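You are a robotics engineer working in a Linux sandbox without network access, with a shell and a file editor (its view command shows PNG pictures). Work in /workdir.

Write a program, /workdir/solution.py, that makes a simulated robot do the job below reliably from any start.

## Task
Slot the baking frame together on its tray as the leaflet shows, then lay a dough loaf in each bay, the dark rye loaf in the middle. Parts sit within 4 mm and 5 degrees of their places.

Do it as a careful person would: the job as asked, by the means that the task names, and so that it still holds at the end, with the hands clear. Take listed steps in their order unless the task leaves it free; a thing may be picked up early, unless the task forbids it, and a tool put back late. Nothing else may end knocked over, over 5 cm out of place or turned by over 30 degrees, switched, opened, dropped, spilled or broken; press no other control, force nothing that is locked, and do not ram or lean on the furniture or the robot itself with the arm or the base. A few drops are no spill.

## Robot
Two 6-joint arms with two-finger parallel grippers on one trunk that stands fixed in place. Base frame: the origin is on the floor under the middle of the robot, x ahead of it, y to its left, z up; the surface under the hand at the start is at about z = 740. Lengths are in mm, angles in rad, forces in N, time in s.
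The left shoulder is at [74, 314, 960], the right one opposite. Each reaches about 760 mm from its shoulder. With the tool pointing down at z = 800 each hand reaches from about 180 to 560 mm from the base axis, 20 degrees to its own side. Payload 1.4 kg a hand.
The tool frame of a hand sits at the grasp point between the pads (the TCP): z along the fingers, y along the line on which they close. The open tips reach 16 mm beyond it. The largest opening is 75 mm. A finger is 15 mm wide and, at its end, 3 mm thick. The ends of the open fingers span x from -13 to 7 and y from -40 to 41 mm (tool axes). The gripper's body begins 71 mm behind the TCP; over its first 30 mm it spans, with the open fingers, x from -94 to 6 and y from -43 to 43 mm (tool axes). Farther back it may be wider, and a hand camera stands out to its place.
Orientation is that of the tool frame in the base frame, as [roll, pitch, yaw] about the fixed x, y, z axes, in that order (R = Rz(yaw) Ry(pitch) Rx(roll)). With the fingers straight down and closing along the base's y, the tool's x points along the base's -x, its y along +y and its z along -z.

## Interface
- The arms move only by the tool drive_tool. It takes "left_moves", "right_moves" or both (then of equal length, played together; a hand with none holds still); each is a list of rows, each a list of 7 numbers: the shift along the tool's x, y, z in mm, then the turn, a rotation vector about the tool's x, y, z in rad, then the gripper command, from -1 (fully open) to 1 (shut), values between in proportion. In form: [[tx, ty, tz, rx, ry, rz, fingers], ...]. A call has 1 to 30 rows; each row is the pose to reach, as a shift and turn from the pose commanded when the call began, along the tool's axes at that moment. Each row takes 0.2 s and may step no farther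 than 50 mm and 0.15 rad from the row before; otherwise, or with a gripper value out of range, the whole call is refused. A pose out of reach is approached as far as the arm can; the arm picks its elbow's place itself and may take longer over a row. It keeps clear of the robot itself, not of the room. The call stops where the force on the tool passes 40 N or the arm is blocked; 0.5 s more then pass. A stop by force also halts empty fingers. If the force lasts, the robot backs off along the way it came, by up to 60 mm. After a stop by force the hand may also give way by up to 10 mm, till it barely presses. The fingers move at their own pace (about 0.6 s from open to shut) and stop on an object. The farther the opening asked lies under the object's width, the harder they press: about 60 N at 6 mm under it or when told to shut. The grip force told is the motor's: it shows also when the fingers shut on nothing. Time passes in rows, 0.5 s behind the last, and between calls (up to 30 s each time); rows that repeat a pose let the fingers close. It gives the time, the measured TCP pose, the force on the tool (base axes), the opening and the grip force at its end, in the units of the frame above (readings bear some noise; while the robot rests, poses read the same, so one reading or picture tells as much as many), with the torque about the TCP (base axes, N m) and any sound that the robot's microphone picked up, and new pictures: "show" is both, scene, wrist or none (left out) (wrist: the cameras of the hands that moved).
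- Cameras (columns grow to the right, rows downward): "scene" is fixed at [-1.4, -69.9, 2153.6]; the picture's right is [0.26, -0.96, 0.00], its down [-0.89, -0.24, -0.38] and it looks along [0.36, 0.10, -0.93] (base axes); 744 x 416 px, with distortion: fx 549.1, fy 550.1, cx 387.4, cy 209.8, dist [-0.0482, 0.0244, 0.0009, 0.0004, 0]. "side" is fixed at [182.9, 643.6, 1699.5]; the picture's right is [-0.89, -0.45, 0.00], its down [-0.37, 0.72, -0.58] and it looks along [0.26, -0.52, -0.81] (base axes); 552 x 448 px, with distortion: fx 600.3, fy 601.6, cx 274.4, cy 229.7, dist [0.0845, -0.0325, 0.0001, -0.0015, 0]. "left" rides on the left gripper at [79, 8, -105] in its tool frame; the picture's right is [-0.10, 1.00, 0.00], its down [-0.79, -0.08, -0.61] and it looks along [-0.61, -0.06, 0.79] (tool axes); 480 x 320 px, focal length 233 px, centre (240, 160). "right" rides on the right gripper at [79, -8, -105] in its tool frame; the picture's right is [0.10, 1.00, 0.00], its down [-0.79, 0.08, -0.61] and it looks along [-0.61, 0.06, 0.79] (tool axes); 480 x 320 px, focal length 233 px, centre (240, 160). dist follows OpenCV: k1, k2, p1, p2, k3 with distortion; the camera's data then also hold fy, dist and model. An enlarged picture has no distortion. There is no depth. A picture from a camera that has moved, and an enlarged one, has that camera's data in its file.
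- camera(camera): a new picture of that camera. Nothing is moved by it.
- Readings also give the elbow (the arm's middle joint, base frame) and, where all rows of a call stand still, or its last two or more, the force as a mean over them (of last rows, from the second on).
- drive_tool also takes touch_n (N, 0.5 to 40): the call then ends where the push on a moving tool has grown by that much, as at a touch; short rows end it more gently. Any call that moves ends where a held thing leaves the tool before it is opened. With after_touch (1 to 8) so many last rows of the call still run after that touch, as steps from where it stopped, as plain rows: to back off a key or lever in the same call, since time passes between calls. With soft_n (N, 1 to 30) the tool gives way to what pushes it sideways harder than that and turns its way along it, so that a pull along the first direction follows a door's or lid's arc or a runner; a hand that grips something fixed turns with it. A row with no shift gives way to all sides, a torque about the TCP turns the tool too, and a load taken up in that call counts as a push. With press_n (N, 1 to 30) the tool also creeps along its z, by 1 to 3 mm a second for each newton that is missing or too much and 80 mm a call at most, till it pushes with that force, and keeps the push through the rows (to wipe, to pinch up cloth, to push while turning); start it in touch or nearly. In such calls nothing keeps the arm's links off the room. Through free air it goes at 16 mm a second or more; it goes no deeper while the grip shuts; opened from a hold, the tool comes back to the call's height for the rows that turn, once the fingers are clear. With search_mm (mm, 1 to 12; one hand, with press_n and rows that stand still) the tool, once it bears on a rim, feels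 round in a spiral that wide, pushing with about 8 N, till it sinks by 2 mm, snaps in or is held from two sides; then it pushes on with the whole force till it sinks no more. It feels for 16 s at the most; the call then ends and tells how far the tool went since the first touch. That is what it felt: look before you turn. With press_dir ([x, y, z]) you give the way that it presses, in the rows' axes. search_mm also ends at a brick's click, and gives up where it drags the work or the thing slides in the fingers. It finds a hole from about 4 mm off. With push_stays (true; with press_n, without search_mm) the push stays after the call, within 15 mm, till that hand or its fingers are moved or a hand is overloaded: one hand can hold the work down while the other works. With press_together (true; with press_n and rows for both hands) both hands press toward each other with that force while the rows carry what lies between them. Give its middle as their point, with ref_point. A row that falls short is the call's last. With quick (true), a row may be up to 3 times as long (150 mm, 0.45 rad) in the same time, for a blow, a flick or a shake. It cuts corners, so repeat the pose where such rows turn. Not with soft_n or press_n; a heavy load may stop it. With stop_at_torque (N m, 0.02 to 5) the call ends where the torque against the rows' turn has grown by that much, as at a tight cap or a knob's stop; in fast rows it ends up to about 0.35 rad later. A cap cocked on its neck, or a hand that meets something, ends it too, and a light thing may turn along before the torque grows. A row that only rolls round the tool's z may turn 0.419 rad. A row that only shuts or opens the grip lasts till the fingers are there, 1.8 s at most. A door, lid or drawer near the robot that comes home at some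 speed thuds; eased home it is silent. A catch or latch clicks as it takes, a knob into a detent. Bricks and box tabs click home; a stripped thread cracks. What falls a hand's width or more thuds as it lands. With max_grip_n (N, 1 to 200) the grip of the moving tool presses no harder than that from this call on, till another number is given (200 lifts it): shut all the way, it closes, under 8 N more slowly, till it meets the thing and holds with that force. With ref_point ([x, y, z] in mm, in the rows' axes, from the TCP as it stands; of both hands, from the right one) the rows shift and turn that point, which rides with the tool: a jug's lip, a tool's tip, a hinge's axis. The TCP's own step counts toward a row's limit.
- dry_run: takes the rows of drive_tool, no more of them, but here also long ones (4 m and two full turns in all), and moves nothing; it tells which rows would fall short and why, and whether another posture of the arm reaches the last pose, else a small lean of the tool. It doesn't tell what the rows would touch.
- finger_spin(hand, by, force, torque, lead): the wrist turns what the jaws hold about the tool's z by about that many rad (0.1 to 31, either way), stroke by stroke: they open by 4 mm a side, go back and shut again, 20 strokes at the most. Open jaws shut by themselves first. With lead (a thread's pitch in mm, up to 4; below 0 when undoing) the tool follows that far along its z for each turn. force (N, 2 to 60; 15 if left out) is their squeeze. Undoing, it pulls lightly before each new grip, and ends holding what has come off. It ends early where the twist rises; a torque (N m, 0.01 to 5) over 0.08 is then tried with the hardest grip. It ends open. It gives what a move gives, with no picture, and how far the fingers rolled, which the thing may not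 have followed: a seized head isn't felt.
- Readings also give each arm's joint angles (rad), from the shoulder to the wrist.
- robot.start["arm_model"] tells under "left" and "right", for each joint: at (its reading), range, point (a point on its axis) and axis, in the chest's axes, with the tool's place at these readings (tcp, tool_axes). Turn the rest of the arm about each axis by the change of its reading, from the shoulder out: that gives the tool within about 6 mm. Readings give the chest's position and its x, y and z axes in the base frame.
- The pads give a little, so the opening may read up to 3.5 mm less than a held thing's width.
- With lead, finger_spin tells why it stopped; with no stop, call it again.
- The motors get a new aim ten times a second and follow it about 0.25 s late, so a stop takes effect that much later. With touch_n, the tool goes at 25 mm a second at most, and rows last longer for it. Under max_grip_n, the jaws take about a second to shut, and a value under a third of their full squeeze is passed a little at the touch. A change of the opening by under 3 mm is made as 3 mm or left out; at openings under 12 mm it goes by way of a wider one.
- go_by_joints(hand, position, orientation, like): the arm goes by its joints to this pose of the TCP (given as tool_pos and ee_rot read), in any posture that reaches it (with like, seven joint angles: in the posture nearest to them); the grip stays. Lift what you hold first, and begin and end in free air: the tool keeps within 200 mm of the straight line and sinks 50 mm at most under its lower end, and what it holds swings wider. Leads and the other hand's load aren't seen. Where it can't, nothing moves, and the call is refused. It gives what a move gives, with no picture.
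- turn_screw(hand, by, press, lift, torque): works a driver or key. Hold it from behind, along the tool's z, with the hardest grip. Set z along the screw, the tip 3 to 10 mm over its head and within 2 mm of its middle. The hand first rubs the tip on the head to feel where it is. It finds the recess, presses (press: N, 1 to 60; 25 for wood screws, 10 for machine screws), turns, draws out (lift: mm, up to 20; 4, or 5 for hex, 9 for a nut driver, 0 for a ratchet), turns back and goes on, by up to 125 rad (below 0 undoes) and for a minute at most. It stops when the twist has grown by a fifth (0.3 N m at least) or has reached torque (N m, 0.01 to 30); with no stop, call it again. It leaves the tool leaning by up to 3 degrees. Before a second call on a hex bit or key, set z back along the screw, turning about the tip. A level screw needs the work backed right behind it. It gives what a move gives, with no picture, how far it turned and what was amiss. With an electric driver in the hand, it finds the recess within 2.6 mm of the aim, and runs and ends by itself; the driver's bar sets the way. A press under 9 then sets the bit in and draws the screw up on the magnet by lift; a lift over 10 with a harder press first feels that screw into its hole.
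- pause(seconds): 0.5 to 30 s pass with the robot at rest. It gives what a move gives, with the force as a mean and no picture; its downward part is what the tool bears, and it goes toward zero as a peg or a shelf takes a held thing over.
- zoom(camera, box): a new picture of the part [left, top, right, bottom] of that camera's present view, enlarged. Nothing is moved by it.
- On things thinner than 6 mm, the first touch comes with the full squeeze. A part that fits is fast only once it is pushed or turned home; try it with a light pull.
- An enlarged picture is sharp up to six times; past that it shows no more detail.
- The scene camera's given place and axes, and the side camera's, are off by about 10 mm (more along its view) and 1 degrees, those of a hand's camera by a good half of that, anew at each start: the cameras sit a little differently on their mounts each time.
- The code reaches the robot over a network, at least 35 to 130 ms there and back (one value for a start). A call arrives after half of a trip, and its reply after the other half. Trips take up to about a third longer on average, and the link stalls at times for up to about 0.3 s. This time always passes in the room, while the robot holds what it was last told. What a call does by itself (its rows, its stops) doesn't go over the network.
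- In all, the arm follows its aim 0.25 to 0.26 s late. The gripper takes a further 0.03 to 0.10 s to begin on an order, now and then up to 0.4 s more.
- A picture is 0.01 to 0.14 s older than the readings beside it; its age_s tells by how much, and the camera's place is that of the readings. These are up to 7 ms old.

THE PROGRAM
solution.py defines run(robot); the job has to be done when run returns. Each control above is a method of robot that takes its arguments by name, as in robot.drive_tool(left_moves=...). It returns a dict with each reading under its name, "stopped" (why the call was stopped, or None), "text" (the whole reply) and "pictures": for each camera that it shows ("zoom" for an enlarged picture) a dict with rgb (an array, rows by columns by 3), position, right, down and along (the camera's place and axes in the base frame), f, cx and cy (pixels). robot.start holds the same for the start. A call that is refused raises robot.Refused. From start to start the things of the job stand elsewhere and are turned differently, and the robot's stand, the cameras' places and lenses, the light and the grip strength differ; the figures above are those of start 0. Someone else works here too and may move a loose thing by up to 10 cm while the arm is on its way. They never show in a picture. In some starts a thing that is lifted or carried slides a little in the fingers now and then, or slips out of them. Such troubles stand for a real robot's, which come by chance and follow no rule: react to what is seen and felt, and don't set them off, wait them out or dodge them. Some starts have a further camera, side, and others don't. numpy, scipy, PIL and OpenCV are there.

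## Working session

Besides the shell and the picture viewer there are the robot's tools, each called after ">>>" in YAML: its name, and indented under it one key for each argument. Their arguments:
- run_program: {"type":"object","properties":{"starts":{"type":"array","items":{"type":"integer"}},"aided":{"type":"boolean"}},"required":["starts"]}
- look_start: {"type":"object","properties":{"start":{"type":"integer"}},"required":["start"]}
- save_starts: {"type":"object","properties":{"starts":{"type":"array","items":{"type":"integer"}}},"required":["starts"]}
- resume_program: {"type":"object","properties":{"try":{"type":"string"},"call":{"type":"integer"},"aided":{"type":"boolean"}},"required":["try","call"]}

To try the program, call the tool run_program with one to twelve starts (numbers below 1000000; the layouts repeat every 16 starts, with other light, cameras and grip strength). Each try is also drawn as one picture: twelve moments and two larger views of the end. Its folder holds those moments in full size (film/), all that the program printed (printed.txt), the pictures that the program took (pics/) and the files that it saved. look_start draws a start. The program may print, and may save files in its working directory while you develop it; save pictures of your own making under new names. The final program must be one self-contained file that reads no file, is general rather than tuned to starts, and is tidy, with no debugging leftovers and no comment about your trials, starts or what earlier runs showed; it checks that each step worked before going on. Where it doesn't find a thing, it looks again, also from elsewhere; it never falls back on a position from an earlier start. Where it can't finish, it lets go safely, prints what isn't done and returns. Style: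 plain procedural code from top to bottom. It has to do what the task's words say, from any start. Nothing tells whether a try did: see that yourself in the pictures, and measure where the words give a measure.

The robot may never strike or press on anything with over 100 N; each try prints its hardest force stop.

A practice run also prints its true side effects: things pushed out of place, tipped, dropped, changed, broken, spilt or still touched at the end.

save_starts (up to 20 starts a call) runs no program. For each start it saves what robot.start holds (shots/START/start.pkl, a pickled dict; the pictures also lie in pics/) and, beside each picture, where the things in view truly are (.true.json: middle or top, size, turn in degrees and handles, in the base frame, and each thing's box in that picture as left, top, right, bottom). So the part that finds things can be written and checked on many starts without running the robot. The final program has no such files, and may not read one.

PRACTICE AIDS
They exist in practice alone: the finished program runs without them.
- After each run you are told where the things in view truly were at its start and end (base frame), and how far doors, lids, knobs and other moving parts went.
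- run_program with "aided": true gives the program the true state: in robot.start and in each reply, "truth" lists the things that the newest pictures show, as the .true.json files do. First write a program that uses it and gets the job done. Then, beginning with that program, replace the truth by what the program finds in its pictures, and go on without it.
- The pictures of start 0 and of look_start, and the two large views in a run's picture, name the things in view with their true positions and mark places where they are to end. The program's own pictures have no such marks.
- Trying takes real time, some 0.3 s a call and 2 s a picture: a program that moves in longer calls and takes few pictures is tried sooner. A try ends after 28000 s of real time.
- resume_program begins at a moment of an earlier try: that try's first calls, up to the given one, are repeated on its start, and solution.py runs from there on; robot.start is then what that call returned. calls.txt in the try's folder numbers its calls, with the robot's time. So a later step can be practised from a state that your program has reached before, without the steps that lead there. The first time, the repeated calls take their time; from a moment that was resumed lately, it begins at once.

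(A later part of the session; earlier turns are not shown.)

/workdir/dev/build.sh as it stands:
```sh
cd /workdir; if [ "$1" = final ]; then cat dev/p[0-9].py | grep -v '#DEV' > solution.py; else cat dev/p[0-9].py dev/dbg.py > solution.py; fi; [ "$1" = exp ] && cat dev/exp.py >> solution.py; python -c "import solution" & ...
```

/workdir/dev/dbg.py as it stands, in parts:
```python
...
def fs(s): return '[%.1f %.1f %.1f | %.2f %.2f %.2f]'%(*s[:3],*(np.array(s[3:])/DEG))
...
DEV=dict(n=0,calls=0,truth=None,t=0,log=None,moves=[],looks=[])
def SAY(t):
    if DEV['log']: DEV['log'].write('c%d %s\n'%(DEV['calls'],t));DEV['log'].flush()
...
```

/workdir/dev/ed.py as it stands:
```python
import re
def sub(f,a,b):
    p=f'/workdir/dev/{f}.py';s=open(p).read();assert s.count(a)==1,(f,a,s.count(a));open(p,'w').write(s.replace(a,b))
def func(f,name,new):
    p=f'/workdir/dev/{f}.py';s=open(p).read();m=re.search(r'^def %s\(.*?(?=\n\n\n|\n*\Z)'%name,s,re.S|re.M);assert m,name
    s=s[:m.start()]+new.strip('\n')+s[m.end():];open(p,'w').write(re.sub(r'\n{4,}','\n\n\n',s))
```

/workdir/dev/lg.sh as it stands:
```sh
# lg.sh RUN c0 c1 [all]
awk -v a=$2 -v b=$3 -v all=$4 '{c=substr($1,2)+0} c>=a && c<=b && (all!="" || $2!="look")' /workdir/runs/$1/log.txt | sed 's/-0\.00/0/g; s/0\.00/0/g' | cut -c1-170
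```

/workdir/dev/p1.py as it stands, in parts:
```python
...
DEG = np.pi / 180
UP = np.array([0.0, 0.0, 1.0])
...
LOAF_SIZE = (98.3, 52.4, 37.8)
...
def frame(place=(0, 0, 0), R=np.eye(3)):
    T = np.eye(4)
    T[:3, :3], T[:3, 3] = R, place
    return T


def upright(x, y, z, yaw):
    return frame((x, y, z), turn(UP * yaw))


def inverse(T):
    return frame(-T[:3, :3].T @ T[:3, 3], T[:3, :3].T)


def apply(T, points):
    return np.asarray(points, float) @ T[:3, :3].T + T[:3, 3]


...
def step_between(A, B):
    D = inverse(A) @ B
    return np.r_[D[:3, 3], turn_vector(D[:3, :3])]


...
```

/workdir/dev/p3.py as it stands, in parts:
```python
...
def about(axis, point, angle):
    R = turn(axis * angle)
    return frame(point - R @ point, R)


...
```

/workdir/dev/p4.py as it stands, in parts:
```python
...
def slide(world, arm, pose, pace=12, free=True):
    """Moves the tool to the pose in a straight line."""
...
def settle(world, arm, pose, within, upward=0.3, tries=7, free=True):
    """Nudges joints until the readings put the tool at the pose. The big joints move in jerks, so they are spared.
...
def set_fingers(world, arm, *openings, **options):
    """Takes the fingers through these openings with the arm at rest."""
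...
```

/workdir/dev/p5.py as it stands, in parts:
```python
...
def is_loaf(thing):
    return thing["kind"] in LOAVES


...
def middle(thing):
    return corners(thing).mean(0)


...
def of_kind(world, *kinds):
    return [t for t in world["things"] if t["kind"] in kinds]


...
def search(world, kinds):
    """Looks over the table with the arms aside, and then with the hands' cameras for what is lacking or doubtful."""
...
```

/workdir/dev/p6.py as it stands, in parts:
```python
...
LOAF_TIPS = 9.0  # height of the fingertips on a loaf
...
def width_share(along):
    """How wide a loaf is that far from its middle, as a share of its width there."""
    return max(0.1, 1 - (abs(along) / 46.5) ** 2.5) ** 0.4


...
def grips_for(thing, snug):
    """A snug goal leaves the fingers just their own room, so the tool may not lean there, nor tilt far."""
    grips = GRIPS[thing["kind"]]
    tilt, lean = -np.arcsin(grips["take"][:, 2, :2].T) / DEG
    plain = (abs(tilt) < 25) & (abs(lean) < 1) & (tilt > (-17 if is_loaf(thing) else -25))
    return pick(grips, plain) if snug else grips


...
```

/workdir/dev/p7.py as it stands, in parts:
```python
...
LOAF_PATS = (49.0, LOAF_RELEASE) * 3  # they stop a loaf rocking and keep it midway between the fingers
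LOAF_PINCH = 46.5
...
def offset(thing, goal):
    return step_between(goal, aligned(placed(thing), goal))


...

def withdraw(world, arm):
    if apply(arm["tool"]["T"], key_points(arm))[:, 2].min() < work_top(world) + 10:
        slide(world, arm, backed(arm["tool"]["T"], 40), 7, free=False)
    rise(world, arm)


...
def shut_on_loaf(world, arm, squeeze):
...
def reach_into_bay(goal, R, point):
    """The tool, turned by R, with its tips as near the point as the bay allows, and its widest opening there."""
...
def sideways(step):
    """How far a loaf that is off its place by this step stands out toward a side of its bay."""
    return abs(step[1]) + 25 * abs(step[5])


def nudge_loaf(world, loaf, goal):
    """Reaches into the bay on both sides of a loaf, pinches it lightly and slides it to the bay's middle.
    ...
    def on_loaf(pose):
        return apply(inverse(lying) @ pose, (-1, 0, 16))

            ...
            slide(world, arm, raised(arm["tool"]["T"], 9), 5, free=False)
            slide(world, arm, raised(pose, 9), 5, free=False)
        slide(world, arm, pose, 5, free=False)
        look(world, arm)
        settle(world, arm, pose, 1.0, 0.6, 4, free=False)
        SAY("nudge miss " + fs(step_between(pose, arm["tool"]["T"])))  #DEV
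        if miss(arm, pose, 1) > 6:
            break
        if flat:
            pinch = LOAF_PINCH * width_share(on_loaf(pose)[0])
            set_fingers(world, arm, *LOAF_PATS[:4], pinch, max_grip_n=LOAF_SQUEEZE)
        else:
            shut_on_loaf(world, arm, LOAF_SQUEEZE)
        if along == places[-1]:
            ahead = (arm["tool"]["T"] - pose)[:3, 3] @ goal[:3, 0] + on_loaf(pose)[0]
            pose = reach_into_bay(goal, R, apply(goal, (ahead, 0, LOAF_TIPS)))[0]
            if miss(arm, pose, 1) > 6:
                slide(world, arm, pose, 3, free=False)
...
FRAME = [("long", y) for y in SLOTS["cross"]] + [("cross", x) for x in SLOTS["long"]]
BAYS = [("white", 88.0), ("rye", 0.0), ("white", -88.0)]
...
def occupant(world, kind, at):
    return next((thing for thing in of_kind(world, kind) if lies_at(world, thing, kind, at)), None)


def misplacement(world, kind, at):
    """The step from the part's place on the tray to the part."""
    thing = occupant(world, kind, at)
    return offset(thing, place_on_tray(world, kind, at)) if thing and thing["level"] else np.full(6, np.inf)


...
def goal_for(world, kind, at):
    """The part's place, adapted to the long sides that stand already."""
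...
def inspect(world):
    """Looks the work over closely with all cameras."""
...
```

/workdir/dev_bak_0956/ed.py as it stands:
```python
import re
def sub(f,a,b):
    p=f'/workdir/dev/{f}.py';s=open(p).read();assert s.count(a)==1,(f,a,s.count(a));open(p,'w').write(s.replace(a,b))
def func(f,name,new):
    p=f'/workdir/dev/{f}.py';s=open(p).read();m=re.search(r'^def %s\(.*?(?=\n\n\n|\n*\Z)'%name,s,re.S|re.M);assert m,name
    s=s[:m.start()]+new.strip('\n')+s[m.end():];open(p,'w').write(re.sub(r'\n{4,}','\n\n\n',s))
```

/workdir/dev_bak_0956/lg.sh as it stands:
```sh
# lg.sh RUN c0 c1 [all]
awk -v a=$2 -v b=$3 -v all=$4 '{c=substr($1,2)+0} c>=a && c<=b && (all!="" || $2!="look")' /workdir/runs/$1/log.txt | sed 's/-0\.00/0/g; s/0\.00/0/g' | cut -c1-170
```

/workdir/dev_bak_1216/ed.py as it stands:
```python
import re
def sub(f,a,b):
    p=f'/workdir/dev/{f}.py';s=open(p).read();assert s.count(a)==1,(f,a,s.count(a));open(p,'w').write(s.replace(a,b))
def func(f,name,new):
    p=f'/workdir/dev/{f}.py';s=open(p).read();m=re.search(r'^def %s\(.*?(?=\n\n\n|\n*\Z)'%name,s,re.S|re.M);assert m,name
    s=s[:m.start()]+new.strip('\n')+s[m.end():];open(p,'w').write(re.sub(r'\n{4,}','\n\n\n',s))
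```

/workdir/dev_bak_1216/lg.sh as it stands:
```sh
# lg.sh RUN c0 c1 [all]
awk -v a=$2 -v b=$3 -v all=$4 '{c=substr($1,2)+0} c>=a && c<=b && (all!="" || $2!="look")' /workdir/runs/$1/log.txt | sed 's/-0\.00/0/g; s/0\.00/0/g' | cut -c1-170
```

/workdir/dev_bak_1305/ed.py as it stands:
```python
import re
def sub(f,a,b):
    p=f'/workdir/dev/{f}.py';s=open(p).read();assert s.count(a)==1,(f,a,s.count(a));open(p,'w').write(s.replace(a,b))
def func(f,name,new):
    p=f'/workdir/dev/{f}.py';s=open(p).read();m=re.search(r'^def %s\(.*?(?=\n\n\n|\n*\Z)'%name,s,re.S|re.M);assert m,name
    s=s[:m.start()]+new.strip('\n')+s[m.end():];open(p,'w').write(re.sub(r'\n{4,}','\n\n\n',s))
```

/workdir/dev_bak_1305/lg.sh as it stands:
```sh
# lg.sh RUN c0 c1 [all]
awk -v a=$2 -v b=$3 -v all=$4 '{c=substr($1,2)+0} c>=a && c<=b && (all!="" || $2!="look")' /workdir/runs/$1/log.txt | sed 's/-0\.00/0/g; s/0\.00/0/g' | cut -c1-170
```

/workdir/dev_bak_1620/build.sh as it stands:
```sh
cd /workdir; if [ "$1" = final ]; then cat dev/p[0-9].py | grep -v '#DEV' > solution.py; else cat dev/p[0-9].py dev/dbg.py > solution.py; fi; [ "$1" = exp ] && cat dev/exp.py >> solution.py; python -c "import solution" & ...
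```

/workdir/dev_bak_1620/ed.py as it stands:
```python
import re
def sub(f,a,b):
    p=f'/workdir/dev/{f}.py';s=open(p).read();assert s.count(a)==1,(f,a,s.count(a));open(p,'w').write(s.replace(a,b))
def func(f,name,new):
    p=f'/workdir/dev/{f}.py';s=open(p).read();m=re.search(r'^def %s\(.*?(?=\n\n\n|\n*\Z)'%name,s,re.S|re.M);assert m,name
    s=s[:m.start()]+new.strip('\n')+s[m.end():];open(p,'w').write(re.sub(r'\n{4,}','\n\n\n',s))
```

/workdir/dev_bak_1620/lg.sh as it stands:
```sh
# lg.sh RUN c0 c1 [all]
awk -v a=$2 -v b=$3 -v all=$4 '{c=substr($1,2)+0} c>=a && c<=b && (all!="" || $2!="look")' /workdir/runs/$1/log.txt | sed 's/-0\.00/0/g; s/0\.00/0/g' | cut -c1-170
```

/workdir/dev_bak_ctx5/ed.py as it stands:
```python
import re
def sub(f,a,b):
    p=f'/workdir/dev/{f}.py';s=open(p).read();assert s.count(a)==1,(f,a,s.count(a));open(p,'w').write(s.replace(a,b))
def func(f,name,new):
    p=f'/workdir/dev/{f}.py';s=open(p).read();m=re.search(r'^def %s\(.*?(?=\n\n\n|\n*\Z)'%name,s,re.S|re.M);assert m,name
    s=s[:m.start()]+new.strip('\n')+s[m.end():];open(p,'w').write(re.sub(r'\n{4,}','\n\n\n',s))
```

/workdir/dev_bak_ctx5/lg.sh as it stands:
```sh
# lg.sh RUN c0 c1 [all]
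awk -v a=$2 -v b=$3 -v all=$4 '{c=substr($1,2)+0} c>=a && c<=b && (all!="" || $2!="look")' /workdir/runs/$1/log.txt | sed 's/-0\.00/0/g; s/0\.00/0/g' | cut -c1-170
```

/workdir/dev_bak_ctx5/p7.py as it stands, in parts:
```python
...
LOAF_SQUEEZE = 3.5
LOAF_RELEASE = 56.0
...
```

```bash
cd /workdir && sh dev/lg.sh 062_start189 364 716 | cut -c1-130 | head -120
```

```text
c365 left at [1.5 -0.2 0.0 | 0 0 -1.02]
c365 == rye 0.0 R1(u-0 t-16)
c373 grip miss 1.0
c374 shut 42.0 w43.6 f6.0
c378 in hand [-0.3 -0.0 2.0 | 0 1.92 -0.29] w43.6 f6.2
c382 z797 miss 0.4 [0.1 0.2 -0.9 | 0.33 0.03 0.14]
c392 z762 miss 1.6 [0.6 0.9 4.0 | 1.03 0 0.19]
c401 z764 miss 3.2 [2.6 0.9 6.2 | 1.20 -2.07 0.33]
c410 z769 miss 5.6 [4.7 1.2 10.9 | 2.71 -5.46 -0.02]
c410 PUT FAILED
c414 in hand [1.1 -0.1 2.7 | 0.02 5.88 -0.52] w43.6 f6.3
c419 z796 miss 1.3 [0.5 -0.4 -3.0 | 0.56 -0.24 0.18]
c427 PUT FAILED
c431 in hand [1.3 -0.3 3.3 | 0.02 5.39 -0.96] w43.6 f5.7
c436 z798 miss 1.7 [-1.0 -1.1 -1.6 | -0.49 -0.31 0.16]
c443 PUT FAILED
c444 set aside 1.8 (251.8 -440.8 747.3) yaw 168.80 tilt 0.0 0.0
c444 skim inf
c447 in hand [-1.6 0.0 0.2 | 0.01 4.99 -0.02] w43.6 f5.8
c456 SEARCH
c459 == rye 0.0 R7(u-0 t-16)
c470 grip miss 2.4
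c471 shut 42.0 w43.2 f6.3
c475 in hand [0.9 -0.0 3.3 | 0 4.50 -0.51] w43.2 f6.6
c481 z799 miss 2.1 [-2.0 0.5 -0.7 | 0.25 0.37 0.18]
c484 z801 miss 1.1 [0.6 -0.9 1.0 | -0.19 -0.43 -0.04]
c494 z769 miss 4.9 [3.6 1.6 9.8 | 0.44 -2.88 0.29]
c494 PUT FAILED
c498 in hand [1.3 -0.2 4.2 | 0 3.62 -0.95] w43.2 f6.9
c503 z800 miss 0.9 [-0.4 -0.7 0.1 | -0.52 -0.45 0.12]
c513 z770 miss 4.9 [4.0 1.2 9.7 | 0.57 -3.68 -0.22]
c513 PUT FAILED
c517 in hand [3.5 -0.3 5.4 | 0.03 8.32 -1.32] w43.2 f6.2
c522 z804 miss 1.0 [-0.1 -0.8 1.3 | -0.28 0.11 0.21]
c523 PUT FAILED
c524 set aside 1.8 (243.4 -436.6 747.9) yaw 168.80 tilt 0.0 0.0
c524 skim inf
c527 in hand [-0.8 0.0 1.5 | 0.02 4.87 -0.41] w43.2 f6.3
c536 SEARCH
c539 == rye 0.0 R17(u-5 t-16)
c551 grip miss 2.9
c552 shut 42.0 w43.6 f5.6
c556 stray cross 35/56 -> 35/57 [-0.0 -0.1 0.0 | -0.01 0 0.09]
c556 in hand [1.9 -0.1 4.0 | 0.02 -1.54 -0.28] w43.6 f5.9
c561 z800 miss 2.0 [1.9 0.1 -0.2 | -0.04 -0.11 -0.17]
c571 z764 miss 3.9 [3.8 1.0 3.9 | 1.16 -1.09 0.19]
c580 z768 miss 5.5 [5.1 1.8 7.7 | 2.89 -3.56 0.39]
c589 z771 miss 6.4 [5.9 2.2 10.1 | 3.68 -5.20 0.35]
c589 PUT FAILED
c593 in hand [3.7 -0.1 5.5 | 0.02 -0.95 -0.73] w43.6 f5.8
c599 z802 miss 0.6 [-0.3 0.5 0.3 | 0.05 0.53 -0.05]
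c609 z769 miss 4.2 [3.2 2.0 7.7 | 1.66 -3.26 0.42]
c618 z773 miss 6.0 [4.5 2.9 11.5 | 3.13 -6.03 0.83]
c618 PUT FAILED
c622 in hand [4.4 -0.2 6.4 | 0.04 -0.63 -0.89] w43.6 f5.7
c626 z801 miss 1.6 [0.9 -1.1 -1.0 | -0.12 -0.34 0.39]
c636 z768 miss 5.4 [4.5 3.2 6.0 | 3.02 -1.69 0.35]
c645 z771 miss 6.6 [5.9 3.0 8.9 | 3.24 -4.21 0.35]
c654 z772 miss 7.2 [5.6 3.9 9.8 | 2.82 -5.16 1.26]
c654 PUT FAILED
c655 set aside 3.3 (480.0 -110.0 740.0) yaw 112.50 tilt 0.0 0.0
c655 skim inf
c658 in hand [2.3 0.0 4.8 | -0.04 -5.00 0.12] w43.6 f5.6
c667 SEARCH
c670 == rye 0.0 R0(u3 t-0)
c680 grip miss 1.4
c681 shut 42.0 w43.2 f6.7
c685 in hand [0.3 -0.0 2.2 | 0 0.12 0.21] w43.2 f6.6
c691 z798 miss 1.0 [0.2 -0.9 -0.8 | 0.14 -0.01 -0.11]
c701 z758 miss 1.5 [0.5 -1.7 -1.1 | -2.06 -1.36 -0.11]
c710 z758 miss 1.1 [-0.4 -0.4 -1.3 | -1.58 -1.04 0.05]
c716 left at [-0.8 -0.4 -0.0 | 0 0 0.24]
c716 == white -88.0 X
```

```bash
cd /workdir && cat > dev/w2.py <<'E'
import re,glob,collections
D=collections.defaultdict(list)
for f in sorted(glob.glob('runs/0[2-9]*_start*/log.txt')):
    n=int(f[5:8])
    if n<26: continue
    cur=None
    for l in open(f):
        if '==' in l:
            m=re.search(r'== (white|rye) \S* [LR]\d+\(u(-?\d+) t(-?\d+)',l)
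            cur=None
            if m: cur=dict(t=int(m.group(3)),z=[],fail=0,left=None,f=f[5:].split('/')[0]);D[cur['t']].append(cur)
        if cur is None: continue
        m=re.search(r' z(\d+) miss ([\d.]+) \[(\S+) (\S+) (\S+)',l)
        if m and int(m.group(1))<785: cur['z'].append((int(m.group(1)),float(m.group(5))))
        if 'PUT FAILED' in l: cur['fail']+=1
        m=re.search(r'left at \[(\S+) (\S+) \S+ \| \S+ \S+ (\S+)\]',l)
        if m: cur['left']=tuple(map(float,m.groups()))
import numpy as np
for t in sorted(D):
    c=[x for x in D[t] if x['z']]
    if not c: continue
    z=np.array([x['z'][0] for x in c]);L=np.array([x['left'] for x in c if x['left']])
    print(t,len(c),'fails',sum(x['fail']>0 for x in c),'z0 %.1f dz %.1f+-%.1f'%(z[:,0].mean(),z[:,1].mean(),z[:,1].std()),'left mean',L.mean(0).round(1),'sd',L.std(0).round(1),'bad',int(((np.hypot(L[:,0],L[:,1])>3)|(abs(L[:,2])>3.6)).sum()))
    if t<0: print('   ',[(x['f'],x['z'][0],x['fail']) for x in c])
E
python dev/w2.py; grep -n "def finger_shape" -A32 dev/p1.py; grep -n "def gripper_blocks" -A16 dev/p1.py; grep -n "FINGER" dev/p1.py
```

```text
196:def finger_shape(side, camera_side):
197-    """The finger on one side of the tool's y, in the tool's axes from its pad. The camera's side carries a rack."""
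198-    line = [(-43, 0.2, -36.1), (-8.3, 0.1, 15), (4.6, 0, 15.7), (5.7, 2.5, 15.4), (5.7, 7.4, -11.7), (6, 13.7, -27.3),
199-            (6.2, 23, -50)]
200-    if side == camera_side:
201-        line += [(3.8, 24.6, -57.3), (3.6, 24.9, -68.8), (-7.8, 25.4, -68.5)]
202-    else:
203-        line += [(7.1, 24.7, -61.8), (-13.9, 24.3, -62.1)]
204-    edges = outline_samples((np.array(line) * (1, side, 1))[::-side], np.array([79.0, -30.0 * side, -105.0]), 2.0)
205-    return dict(edges=edges, blocks=np.zeros((0, 8, 3)), colour="dark")
206-
207-
208-def gripper_blocks(width):
209-    """Nine blocks that enclose the fingers and the palm, and one for the motor, in the tool's axes."""
210-    sections = [(16, -8, 2.5), (-12, -27, 7.5), (-27, -37, 14), (-50, -55, 23), (-71, -92, 26)]
211-    fingers = [[(6 if front else back, side * (width / 2 + thick * outer), z)
212-                for front in (0, 1) for outer in (0, 1) for z, back, thick in pair]
213-               for side in (-1, 1) for pair in zip(sections, sections[1:])]
214-    return np.array(fingers + [box((-94, 7), (-48, 48), (-101, -63)), box((-80, -8), (-36, 36), (-200, -101))])
215-
216-
217-SHAPES = {"long": board_shape("long"), "cross": board_shape("cross"), "tray": tray_shape(), "plank": plank_shape(),
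218-          "white": loaf_shape("white"), "rye": loaf_shape("rye")}
219-HAND_CAMERA = box((62, 96), (-24, 24), (-124, -90))
208:def gripper_blocks(width):
209-    """Nine blocks that enclose the fingers and the palm, and one for the motor, in the tool's axes."""
210-    sections = [(16, -8, 2.5), (-12, -27, 7.5), (-27, -37, 14), (-50, -55, 23), (-71, -92, 26)]
211-    fingers = [[(6 if front else back, side * (width / 2 + thick * outer), z)
212-                for front in (0, 1) for outer in (0, 1) for z, back, thick in pair]
213-               for side in (-1, 1) for pair in zip(sections, sections[1:])]
214-    return np.array(fingers + [box((-94, 7), (-48, 48), (-101, -63)), box((-80, -8), (-36, 36), (-200, -101))])
215-
216-
217-SHAPES = {"long": board_shape("long"), "cross": board_shape("cross"), "tray": tray_shape(), "plank": plank_shape(),
218-          "white": loaf_shape("white"), "rye": loaf_shape("rye")}
219-HAND_CAMERA = box((62, 96), (-24, 24), (-124, -90))/workdir/dev/w2.py:23: RuntimeWarning: Mean of empty slice.
  print(t,len(c),'fails',sum(x['fail']>0 for x in c),'z0 %.1f dz %.1f+-%.1f'%(z[:,0].mean(),z[:,1].mean(),z[:,1].std()),'left mean',L.mean(0).round(1),'sd',L.std(0).round(1),'bad',int(((np.hypot(L[:,0],L[:,1])>3)|(abs(L[:,2])>3.6)).sum()))
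numpy/_core/_methods.py:144: RuntimeWarning: invalid value encountered in scalar divide
  ret = ret.dtype.type(ret / rcount)
numpy/_core/_methods.py:222: RuntimeWarning: Degrees of freedom <= 0 for slice
  ret = _var(a, axis=axis, dtype=dtype, out=out, ddof=ddof,
numpy/_core/_methods.py:180: RuntimeWarning: invalid value encountered in divide
  arrmean = um.true_divide(arrmean, div, out=arrmean,
numpy/_core/_methods.py:214: RuntimeWarning: invalid value encountered in scalar divide
  ret = ret.dtype.type(ret / rcount)
Traceback (most recent call last):
  File "/workdir/dev/w2.py", line 23, in <module>
    print(t,len(c),'fails',sum(x['fail']>0 for x in c),'z0 %.1f dz %.1f+-%.1f'%(z[:,0].mean(),z[:,1].mean(),z[:,1].std()),'left mean',L.mean(0).round(1),'sd',L.std(0).round(1),'bad',int(((np.hypot(L[:,0],L[:,1])>3)|(abs(L[:,2])>3.6)).sum()))
                                                                                                                                                                                                     ~^^^^^
IndexError: too many indices for array: array is 1-dimensional, but 2 were indexed
```

```bash
cd /workdir && sed -i "s/for x in c if x\['left'\]\])/for x in c if x['left']] or [(0,0,0)])/" dev/w2.py && python dev/w2.py 2>&1 | cut -c1-700
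```

```text
-16 6 fails 6 z0 768.3 dz 7.8+-2.9 left mean [0. 0. 0.] sd [0. 0. 0.] bad 0
    [('041_start189', (773, 8.0), 3), ('041_start189', (770, 10.0), 3), ('041_start189', (772, 11.1), 3), ('062_start189', (762, 4.0), 3), ('062_start189', (769, 9.8), 3), ('062_start189', (764, 3.9), 3)]
-8 1 fails 0 z0 756.0 dz 0.7+-0.0 left mean [-0.4  1.2 -0. ] sd [0. 0. 0.] bad 0
    [('031_start5', (756, 0.7), 0)]
0 49 fails 0 z0 756.4 dz -0.0+-0.8 left mean [-0.   0.2 -0.1] sd [1.6 0.9 1.2] bad 4
8 32 fails 0 z0 757.6 dz 0.6+-0.7 left mean [ 0.6  0.1 -0.3] sd [0.7 0.8 0.8] bad 0
16 30 fails 0 z0 758.5 dz 0.1+-1.1 left mean [1.3 0.1 0. ] sd [1.2 0.9 1. ] bad 5
24 12 fails 0 z0 760.3 dz 0.2+-0.9 left mean [ 0.9  0.2 -0.4] sd [0.7 1.3 1.5] bad 0
```

```bash
cd /workdir && cat > /tmp/e3.py <<'E'
exec(open('/workdir/dev/ed.py').read())
sub('p6','(-17 if is_loaf(thing) else -25)','(-9 if is_loaf(thing) else -25)')
E
python /tmp/e3.py; for d in runs/0[2-6]*_start*; do [ -f $d/log.txt ] || continue; n=${d:5:3}; [ $((10#$n)) -lt 25 ] && continue; c=$(grep -c "== nudge" $d/log.txt); [ $c -gt 0 ] && { echo "${d#runs/} $(grep '== nudge\|nudged\|== drag' $d/log.txt | sed 's/^c[0-9]* //; s/== nudge [LR][0-9]*(u[-0-9]* //; s/ [-0-9.]* | [-0-9.]* [-0-9.]* / /; s/== drag.*/DRAG/; s/nudged.*w/w/' | tr '\n' ' ' | cut -c1-330)"; }; done
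```

```text
025_start132 DRAG DRAG t8)[-0.9 -1.9 -0.81] w46.8 t8)[-0.9 -1.2 -1.00] w46.3 DRAG t8)[-1.5 -1.6 -0.37] w46.3 
025_start135 t8)[-0.5 -0.8 5.25] w46.2 
025_start137 DRAG t16)[-3.6 1.7 0.09] w47.2 t16)[-2.9 0.9 0.16] w47.5 t16)[-1.4 0.9 -0.61] w47.5 
025_start139 DRAG DRAG t8)[-1.2 -1.5 -0.55] w46.1 t8)[-1.0 -1.1 -0.86] w46.5 
031_start3 t8)[-5.2 -2.4 -2.74] w46.5 
032_start143 t8)[3.3 -1.5 -4.61] w46.7 t8)[3.2 -0.5 -1.13] w46.7 t8)[2.9 -0.3 -0.65] w46.4 t8)[2.6 -1.0 -0.14] w47.1 DRAG t8)[2.5 -1.3 -0.15] w46.4 
032_start167 t8)[-0.0 -1.9 -1.53] w47.0 DRAG t8)[-0.9 -2.7 -1.40] w46.4 
032_start169 DRAG t16)[1.0 1.1 -0.08] w46.8 
032_start172 t16)[-0.1 1.5 -0.26] w46.6 DRAG t16)[-0.5 2.8 -0.58] w46.9 DRAG 
035_start178 DRAG t16)[2.5 1.3 1.44] w46.9 
041_start176 DRAG DRAG t16)[0.1 2.3 1.83] w46.4 t8)[-1.6 2.2 -1.77] w46.8 t16)[1.1 1.8 -0.89] w46.7 DRAG t16)[1.3 5.1 -0.73] w46.3 t8)[-0.8 3.3 -1.82] DRAG 
041_start191 DRAG t8)[-0.0 2.4 -0.88] w47.7 
041_start210 t8)[2.2 2.6 -0.04] w46.4 
062_start194 DRAG t8)[2.9 -2.0 -5.48] w46.9 t8)[3.0 -1.2 -3.27] w46.9 t8)[2.6 -0.7 -2.65] w46.2 DRAG t8)[1.9 2.6 -1.88] w45.5 t16)[0.7 1.0 -0.36] w45.5 t8)[-5.8 -0.3 -2.35] w46.5 t8)[-4.5 -0.1 -1.38] w46.9 t8)[-4.1 -0.2 -1.02] w46.5 
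```

```bash
cd /workdir && cat dev/exp_wrongbay.py | head -50; grep -n "sideways" dev/p*.py; sed -n 1,60p dev/p1.py | grep -n "^[A-Z]"; python - <<'E'
import pickle
m,l=pickle.load(open('/workdir/runs/062_start194/log.pkl','rb'))
print([x['truth'] for x in l if x['truth']][-1][:3])
E
```

```text
# experiment: wrong beliefs and loaves let fall into wrong bays
_put=put
def put(world,arm,goal,around):
    t=arm['held'];k=t['kind'];n=DEV.setdefault('cnt',{})
    if around:
        n[k]=n.get(k,0)+1;rng=np.random.default_rng(int(abs(goal()[0,3])*10))
        if (k,n[k])==('long',1):
            tr=of_kind(world,'tray')[0];tr['T']=tr['T']@upright(*rng.normal(size=2)*25,0,rng.normal()*.1);SAY('== TRAY SHIFTED')
            for c in of_kind(world,'cross')[:2]: c['T']=c['T']@upright(40,12,0,.1)
        if (k,n[k])==('rye',1):
            pose=aligned(place_on_tray(world,'white',-88.),goal())@upright(*rng.normal(size=2)*(3,4),0,rng.normal()*.05)@inverse(t['T'])
            travel(world,arm,pose);slide(world,arm,raised(pose,50));SAY('== LET FALL');set_fingers(world,arm,70);slide(world,arm,raised(pose,90));set_fingers(world,arm,0)
            return False
    return _put(world,arm,goal,around)
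_bring=bring
def bring(world,kind,at):
    if kind=='white' and not DEV.get('f'):
        DEV['f']=1;t=min(of_kind(world,kind),key=lambda t:abs(middle(t)[0]-450));p=plan_turn(world,t);SAY('== FLIP '+desc(p))
        if p['cost']<np.inf:
            turn_over(world,p);t=[l for l in of_kind(world,kind) if l['overturned']]
            p=plan_direct(world,t,raised(goal_for(world,kind,at),24),True) if t else dict(cost=np.inf);SAY('== BAD '+desc(p))
            if p['cost']<np.inf: carry(world,p,lambda:goal_for(world,kind,at),of_kind(world,'tray','long','cross'));return
    _bring(world,kind,at)
dev/p7.py:391:def sideways(step):
dev/p7.py:420:    elif sideways(step) > 3:
dev/p7.py:561:        if bay and sideways(offset(loaf, goal_for(world, *bay))) > 3:
3:Edge models of the tray, the boards, the loaves and the fingers are fitted to the pictures. That tells
13:SIDE = {"left": 1, "right": -1}
14:DEG = np.pi / 180
15:UP = np.array([0.0, 0.0, 1.0])
16:TABLE = 740.0
17:WORK_MIDDLE = np.array([440.0, 0.0, TABLE])
18:TRAY_SIZE = (334.0, 197.0, 16.0)
19:TRAY_FLOOR = 4.0
20:LOAF_SIZE = (98.3, 52.4, 37.8)
21:PLANK_SIZE = (280.0, 170.0, 12.0)
22:THICK, HEIGHT = 12.0, 55.0
23:FRAME_TOP = TABLE + TRAY_FLOOR + HEIGHT
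24:LENGTH = {"long": 312.0, "cross": 175.0}
25:SLOTS = {"long": (-132.0, -44.0, 44.0, 132.0), "cross": (-63.5, 63.5)}
26:SLOT_WIDTH, SLOT_DEPTH, LEAD_WIDTH, LEAD_DEPTH = 13.0, 28.0, 2.5, 5.0
27:LOAVES = ("rye", "white")
28:WEIGHT = {"long": 1.15, "cross": 0.65, "rye": 1.2, "white": 1.2}
29:OPEN = 75.0
[{'name': 'frame baking tray', 'centre': [434.0, 7.0, 748.0], 'size': [334.0, 197.0, 16.0], 'yaw': -87.0, 'tilt': 0, 'foot_top_z': [740.0, 756.0]}, {'name': 'long frame side', 'centre': [497.0, 9.0, 771.0], 'size': [312.0, 12.0, 55.0], 'yaw': -87.0, 'tilt': 0, 'foot_top_z': [744.0, 799.0]}, {'name': 'long frame side', 'centre': [371.0, 3.0, 771.0], 'size': [312.0, 12.0, 55.0], 'yaw': -87.0, 'tilt': 0, 'foot_top_z': [744.0, 799.0]}]
```

```bash
cd /workdir && cat > /tmp/e4.py <<'E'
exec(open('/workdir/dev/ed.py').read())
s=open('/workdir/dev/p7.py').read()
a=s.index('        if flat:\n            pinch =');b=s.index('    withdraw(world, arm)\n\n\ndef follow_work')
s=s[:a]+'''        if along != places[-1]:
            pinch = LOAF_PINCH * width_share(on_loaf(pose)[0])
            set_fingers(world, arm, *LOAF_PATS[:4], pinch, max_grip_n=LOAF_SQUEEZE)
            set_fingers(world, arm, LOAF_RELEASE)
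            continue
        shut_on_loaf(world, arm, LOAF_SQUEEZE)
        ahead = (arm["tool"]["T"] - pose)[:3, 3] @ goal[:3, 0] + on_loaf(pose)[0]
        pose = reach_into_bay(goal, R, apply(goal, (ahead, 0, LOAF_TIPS)))[0]
        pose = about(UP, goal[:3, 3], -0.7 * step[5] * (places == [0])) @ pose
        pose = goal @ DEV.get("extra", np.eye(4)) @ inverse(goal) @ pose  #DEV
        slide(world, arm, pose, 3, free=False)
        settle(world, arm, pose, 0.8, 0.5, free=False)
        SAY("nudged " + fs(step_between(pose, arm["tool"]["T"])) + " w%.1f" % arm["width"])  #DEV
        set_fingers(world, arm, *((LOAF_SIZE[1],) if flat else (LOAF_RELEASE,) + LOAF_PATS))
'''+s[b:]
s=s.replace('return abs(step[1]) + 25 * abs(step[5])','return abs(step[1]) + 15 * abs(step[5])')
open('/workdir/dev/p7.py','w').write(s)
E
python /tmp/e4.py && cat > dev/exp.py <<'E'
# experiment: displace loaves in their bays and nudge them back
_assemble=assemble
def state(world,bay):
    t=occupant(world,*bay)
    if not t: return 'none'
    s=offset(t,goal_for(world,*bay));f=misplacement(world,*FRAME[3])
    return '(%.1f %.1f %.1f) frame(%.1f %.1f)'%(s[0],s[1],s[5]/DEG,f[0],f[1])
def assemble(world):
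    _assemble(world)
    rng=np.random.default_rng(int(abs(middle(of_kind(world,'tray')[0])[0])))
    for k in range(6):
        bay=BAYS[k%3]
        e=np.array([rng.choice((-1,1))*rng.uniform(2.5,6),rng.uniform(-3,3),rng.choice((-1,1))*rng.uniform(2,7)])
        for extra in (e,0*e):
            if not occupant(world,*bay): break
            before=state(world,bay);DEV['extra']=upright(extra[0],extra[1],0,extra[2]*DEG)
            nudge_loaf(world,occupant(world,*bay),goal_for(world,*bay));inspect(world)
            SAY('EXP %s %s -> aim %s got %s'%(bay,before,extra.round(1),state(world,bay)))
    DEV['extra']=np.eye(4)
    _assemble(world)
E
cp dev/exp.py dev/exp_nudge.py; sh dev/build.sh exp
```

```text
2470 solution.py
```

>>> run_program:
  starts: [1018,189,143]
  aided: true

```text
start 1018: the program ran to its end; ended at 2621 s after 1269 calls; force stops 0; side effects: none; picture: runs/063_start1018/film.png
truly, at the start (base frame, mm): frame baking tray middle [369.0, -30.0, 748.0], turned -88.0 degrees; long frame side middle [499.0, -71.0, 767.0], turned -90.0 degrees; long frame side middle [539.0, -8.0, 767.0], turned -86.0 degrees; frame cross board middle [426.0, 176.0, 767.0], turned -1.0 degrees; frame cross board middle [383.0, 236.0, 767.0], turned -2.0 degrees; frame cross board middle [316.0, 285.0, 767.0], turned 2.0 degrees; frame cross board middle [398.0, 368.0, 767.0], turned 19.0 degrees; rye dough loaf middle [286.0, -309.0, 771.0], turned 141.0 degrees; white dough loaf middle [419.0, -330.0, 771.0], turned 13.0 degrees; white dough loaf middle [482.0, -445.0, 771.0], turned 102.0 degrees; floured loaf board middle [398.0, -379.0, 746.0], turned -88.0 degrees; baking frame leaflet middle [713.0, -117.0, 873.0], turned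 -103.0 degrees
truly, at the end (base frame, mm): frame baking tray middle [369.0, -30.0, 748.0], turned -88.0 degrees; long frame side middle [434.0, -29.0, 771.0], turned -88.0 degrees; long frame side middle [306.0, -34.0, 771.0], turned -88.0 degrees; frame cross board middle [374.0, -163.0, 771.0], turned 2.0 degrees; frame cross board middle [368.0, 12.0, 771.0], turned 2.0 degrees; frame cross board middle [371.0, -75.0, 771.0], turned 2.0 degrees; frame cross board middle [365.0, 100.0, 771.0], turned 2.0 degrees; rye dough loaf middle [370.0, -32.0, 763.0], turned -178.0 degrees; white dough loaf middle [376.0, 54.0, 763.0], turned 3.0 degrees; white dough loaf middle [374.0, -120.0, 763.0], turned -177.0 degrees; floured loaf board middle [398.0, -379.0, 746.0], turned -88.0 degrees
Not in place: the white loaf +88 mm from the tray's middle.
calls 1269 real 1895

start 189: the program ran to its end; ended at 2328 s after 1116 calls; force stops 0; side effects: frame loaf1 broken; picture: runs/063_start189/film.png
truly, at the start (base frame, mm): frame baking tray middle [314.0, -106.0, 748.0], turned -87.0 degrees; long frame side middle [473.0, -70.0, 767.0], turned -97.0 degrees; long frame side middle [580.0, -114.0, 767.0], turned -80.0 degrees; frame cross board middle [348.0, 122.0, 767.0], turned -9.0 degrees; frame cross board middle [401.0, 187.0, 767.0], turned -7.0 degrees; frame cross board middle [436.0, 245.0, 767.0], turned -1.0 degrees; frame cross board middle [364.0, 318.0, 767.0], turned -19.0 degrees; rye dough loaf middle [259.0, -450.0, 766.0], turned -11.0 degrees; white dough loaf middle [222.0, -350.0, 759.0], turned -87.0 degrees; white dough loaf middle [526.0, -432.0, 771.0], turned 142.0 degrees; floured loaf board middle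 [435.0, -460.0, 746.0], turned -109.0 degrees
truly, at the end (base frame, mm): frame baking tray middle [314.0, -106.0, 748.0], turned -87.0 degrees; long frame side middle [379.0, -104.0, 771.0], turned -88.0 degrees; long frame side middle [253.0, -109.0, 771.0], turned -88.0 degrees; frame cross board middle [322.0, -238.0, 771.0], turned 2.0 degrees; frame cross board middle [314.0, -63.0, 771.0], turned 2.0 degrees; frame cross board middle [318.0, -151.0, 771.0], turned 2.0 degrees; frame cross board middle [310.0, 25.0, 771.0], turned 2.0 degrees; rye dough loaf middle [312.0, -107.0, 763.0], turned 2.0 degrees; white dough loaf middle [319.0, -196.0, 763.0], turned -178.0 degrees; white dough loaf middle [310.0, -19.0, 763.0], turned -178.0 degrees; floured loaf board middle [435.0, -460.0, 746.0], turned -109.0 degrees
The frame is together and the loaves are in their bays.
calls 1116 real 1699

start 143: the program ran to its end; ended at 3272 s after 1884 calls; force stops 0; side effects: none; picture: runs/063_start143/film.png
truly, at the start (base frame, mm): frame baking tray middle [430.0, -109.0, 748.0], turned 73.0 degrees; long frame side middle [597.0, -112.0, 767.0], turned -90.0 degrees; long frame side middle [649.0, -72.0, 767.0], turned -94.0 degrees; frame cross board middle [508.0, 132.0, 767.0], turned 3.0 degrees; frame cross board middle [495.0, 188.0, 767.0], turned -9.0 degrees; frame cross board middle [511.0, 250.0, 767.0], turned -7.0 degrees; frame cross board middle [512.0, 322.0, 767.0], turned 7.0 degrees; rye dough loaf middle [314.0, -384.0, 759.0], turned -92.0 degrees; white dough loaf middle [577.0, -395.0, 771.0], turned 114.0 degrees; white dough loaf middle [691.0, -371.0, 759.0], turned 166.0 degrees; floured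 loaf board middle [508.0, -417.0, 746.0], turned -82.0 degrees
truly, at the end (base frame, mm): frame baking tray middle [430.0, -109.0, 748.0], turned 73.0 degrees; long frame side middle [491.0, -128.0, 771.0], turned -107.0 degrees; long frame side middle [369.0, -91.0, 771.0], turned -107.0 degrees; frame cross board middle [391.0, -235.0, 771.0], turned 163.0 degrees; frame cross board middle [417.0, -152.0, 771.0], turned -17.0 degrees; frame cross board middle [443.0, -68.0, 771.0], turned -17.0 degrees; frame cross board middle [468.0, 17.0, 772.0], turned -17.0 degrees; rye dough loaf middle [430.0, -110.0, 763.0], turned -17.0 degrees; white dough loaf middle [461.0, -27.0, 763.0], turned 164.0 degrees; white dough loaf middle [402.0, -195.0, 763.0], turned 164.0 degrees; floured loaf board middle [508.0, -417.0, 746.0], turned -82.0 degrees
solution.py:2258: UserWarning: Gimbal lock detected. Setting third angle to zero since it is not possible to uniquely determine all angles.
  if right_boards(world) or (kind in LOAVES and right_loaves(world)):
Not in place: the white loaf +88 mm from the tray's middle.
calls 1884 real 2625
```

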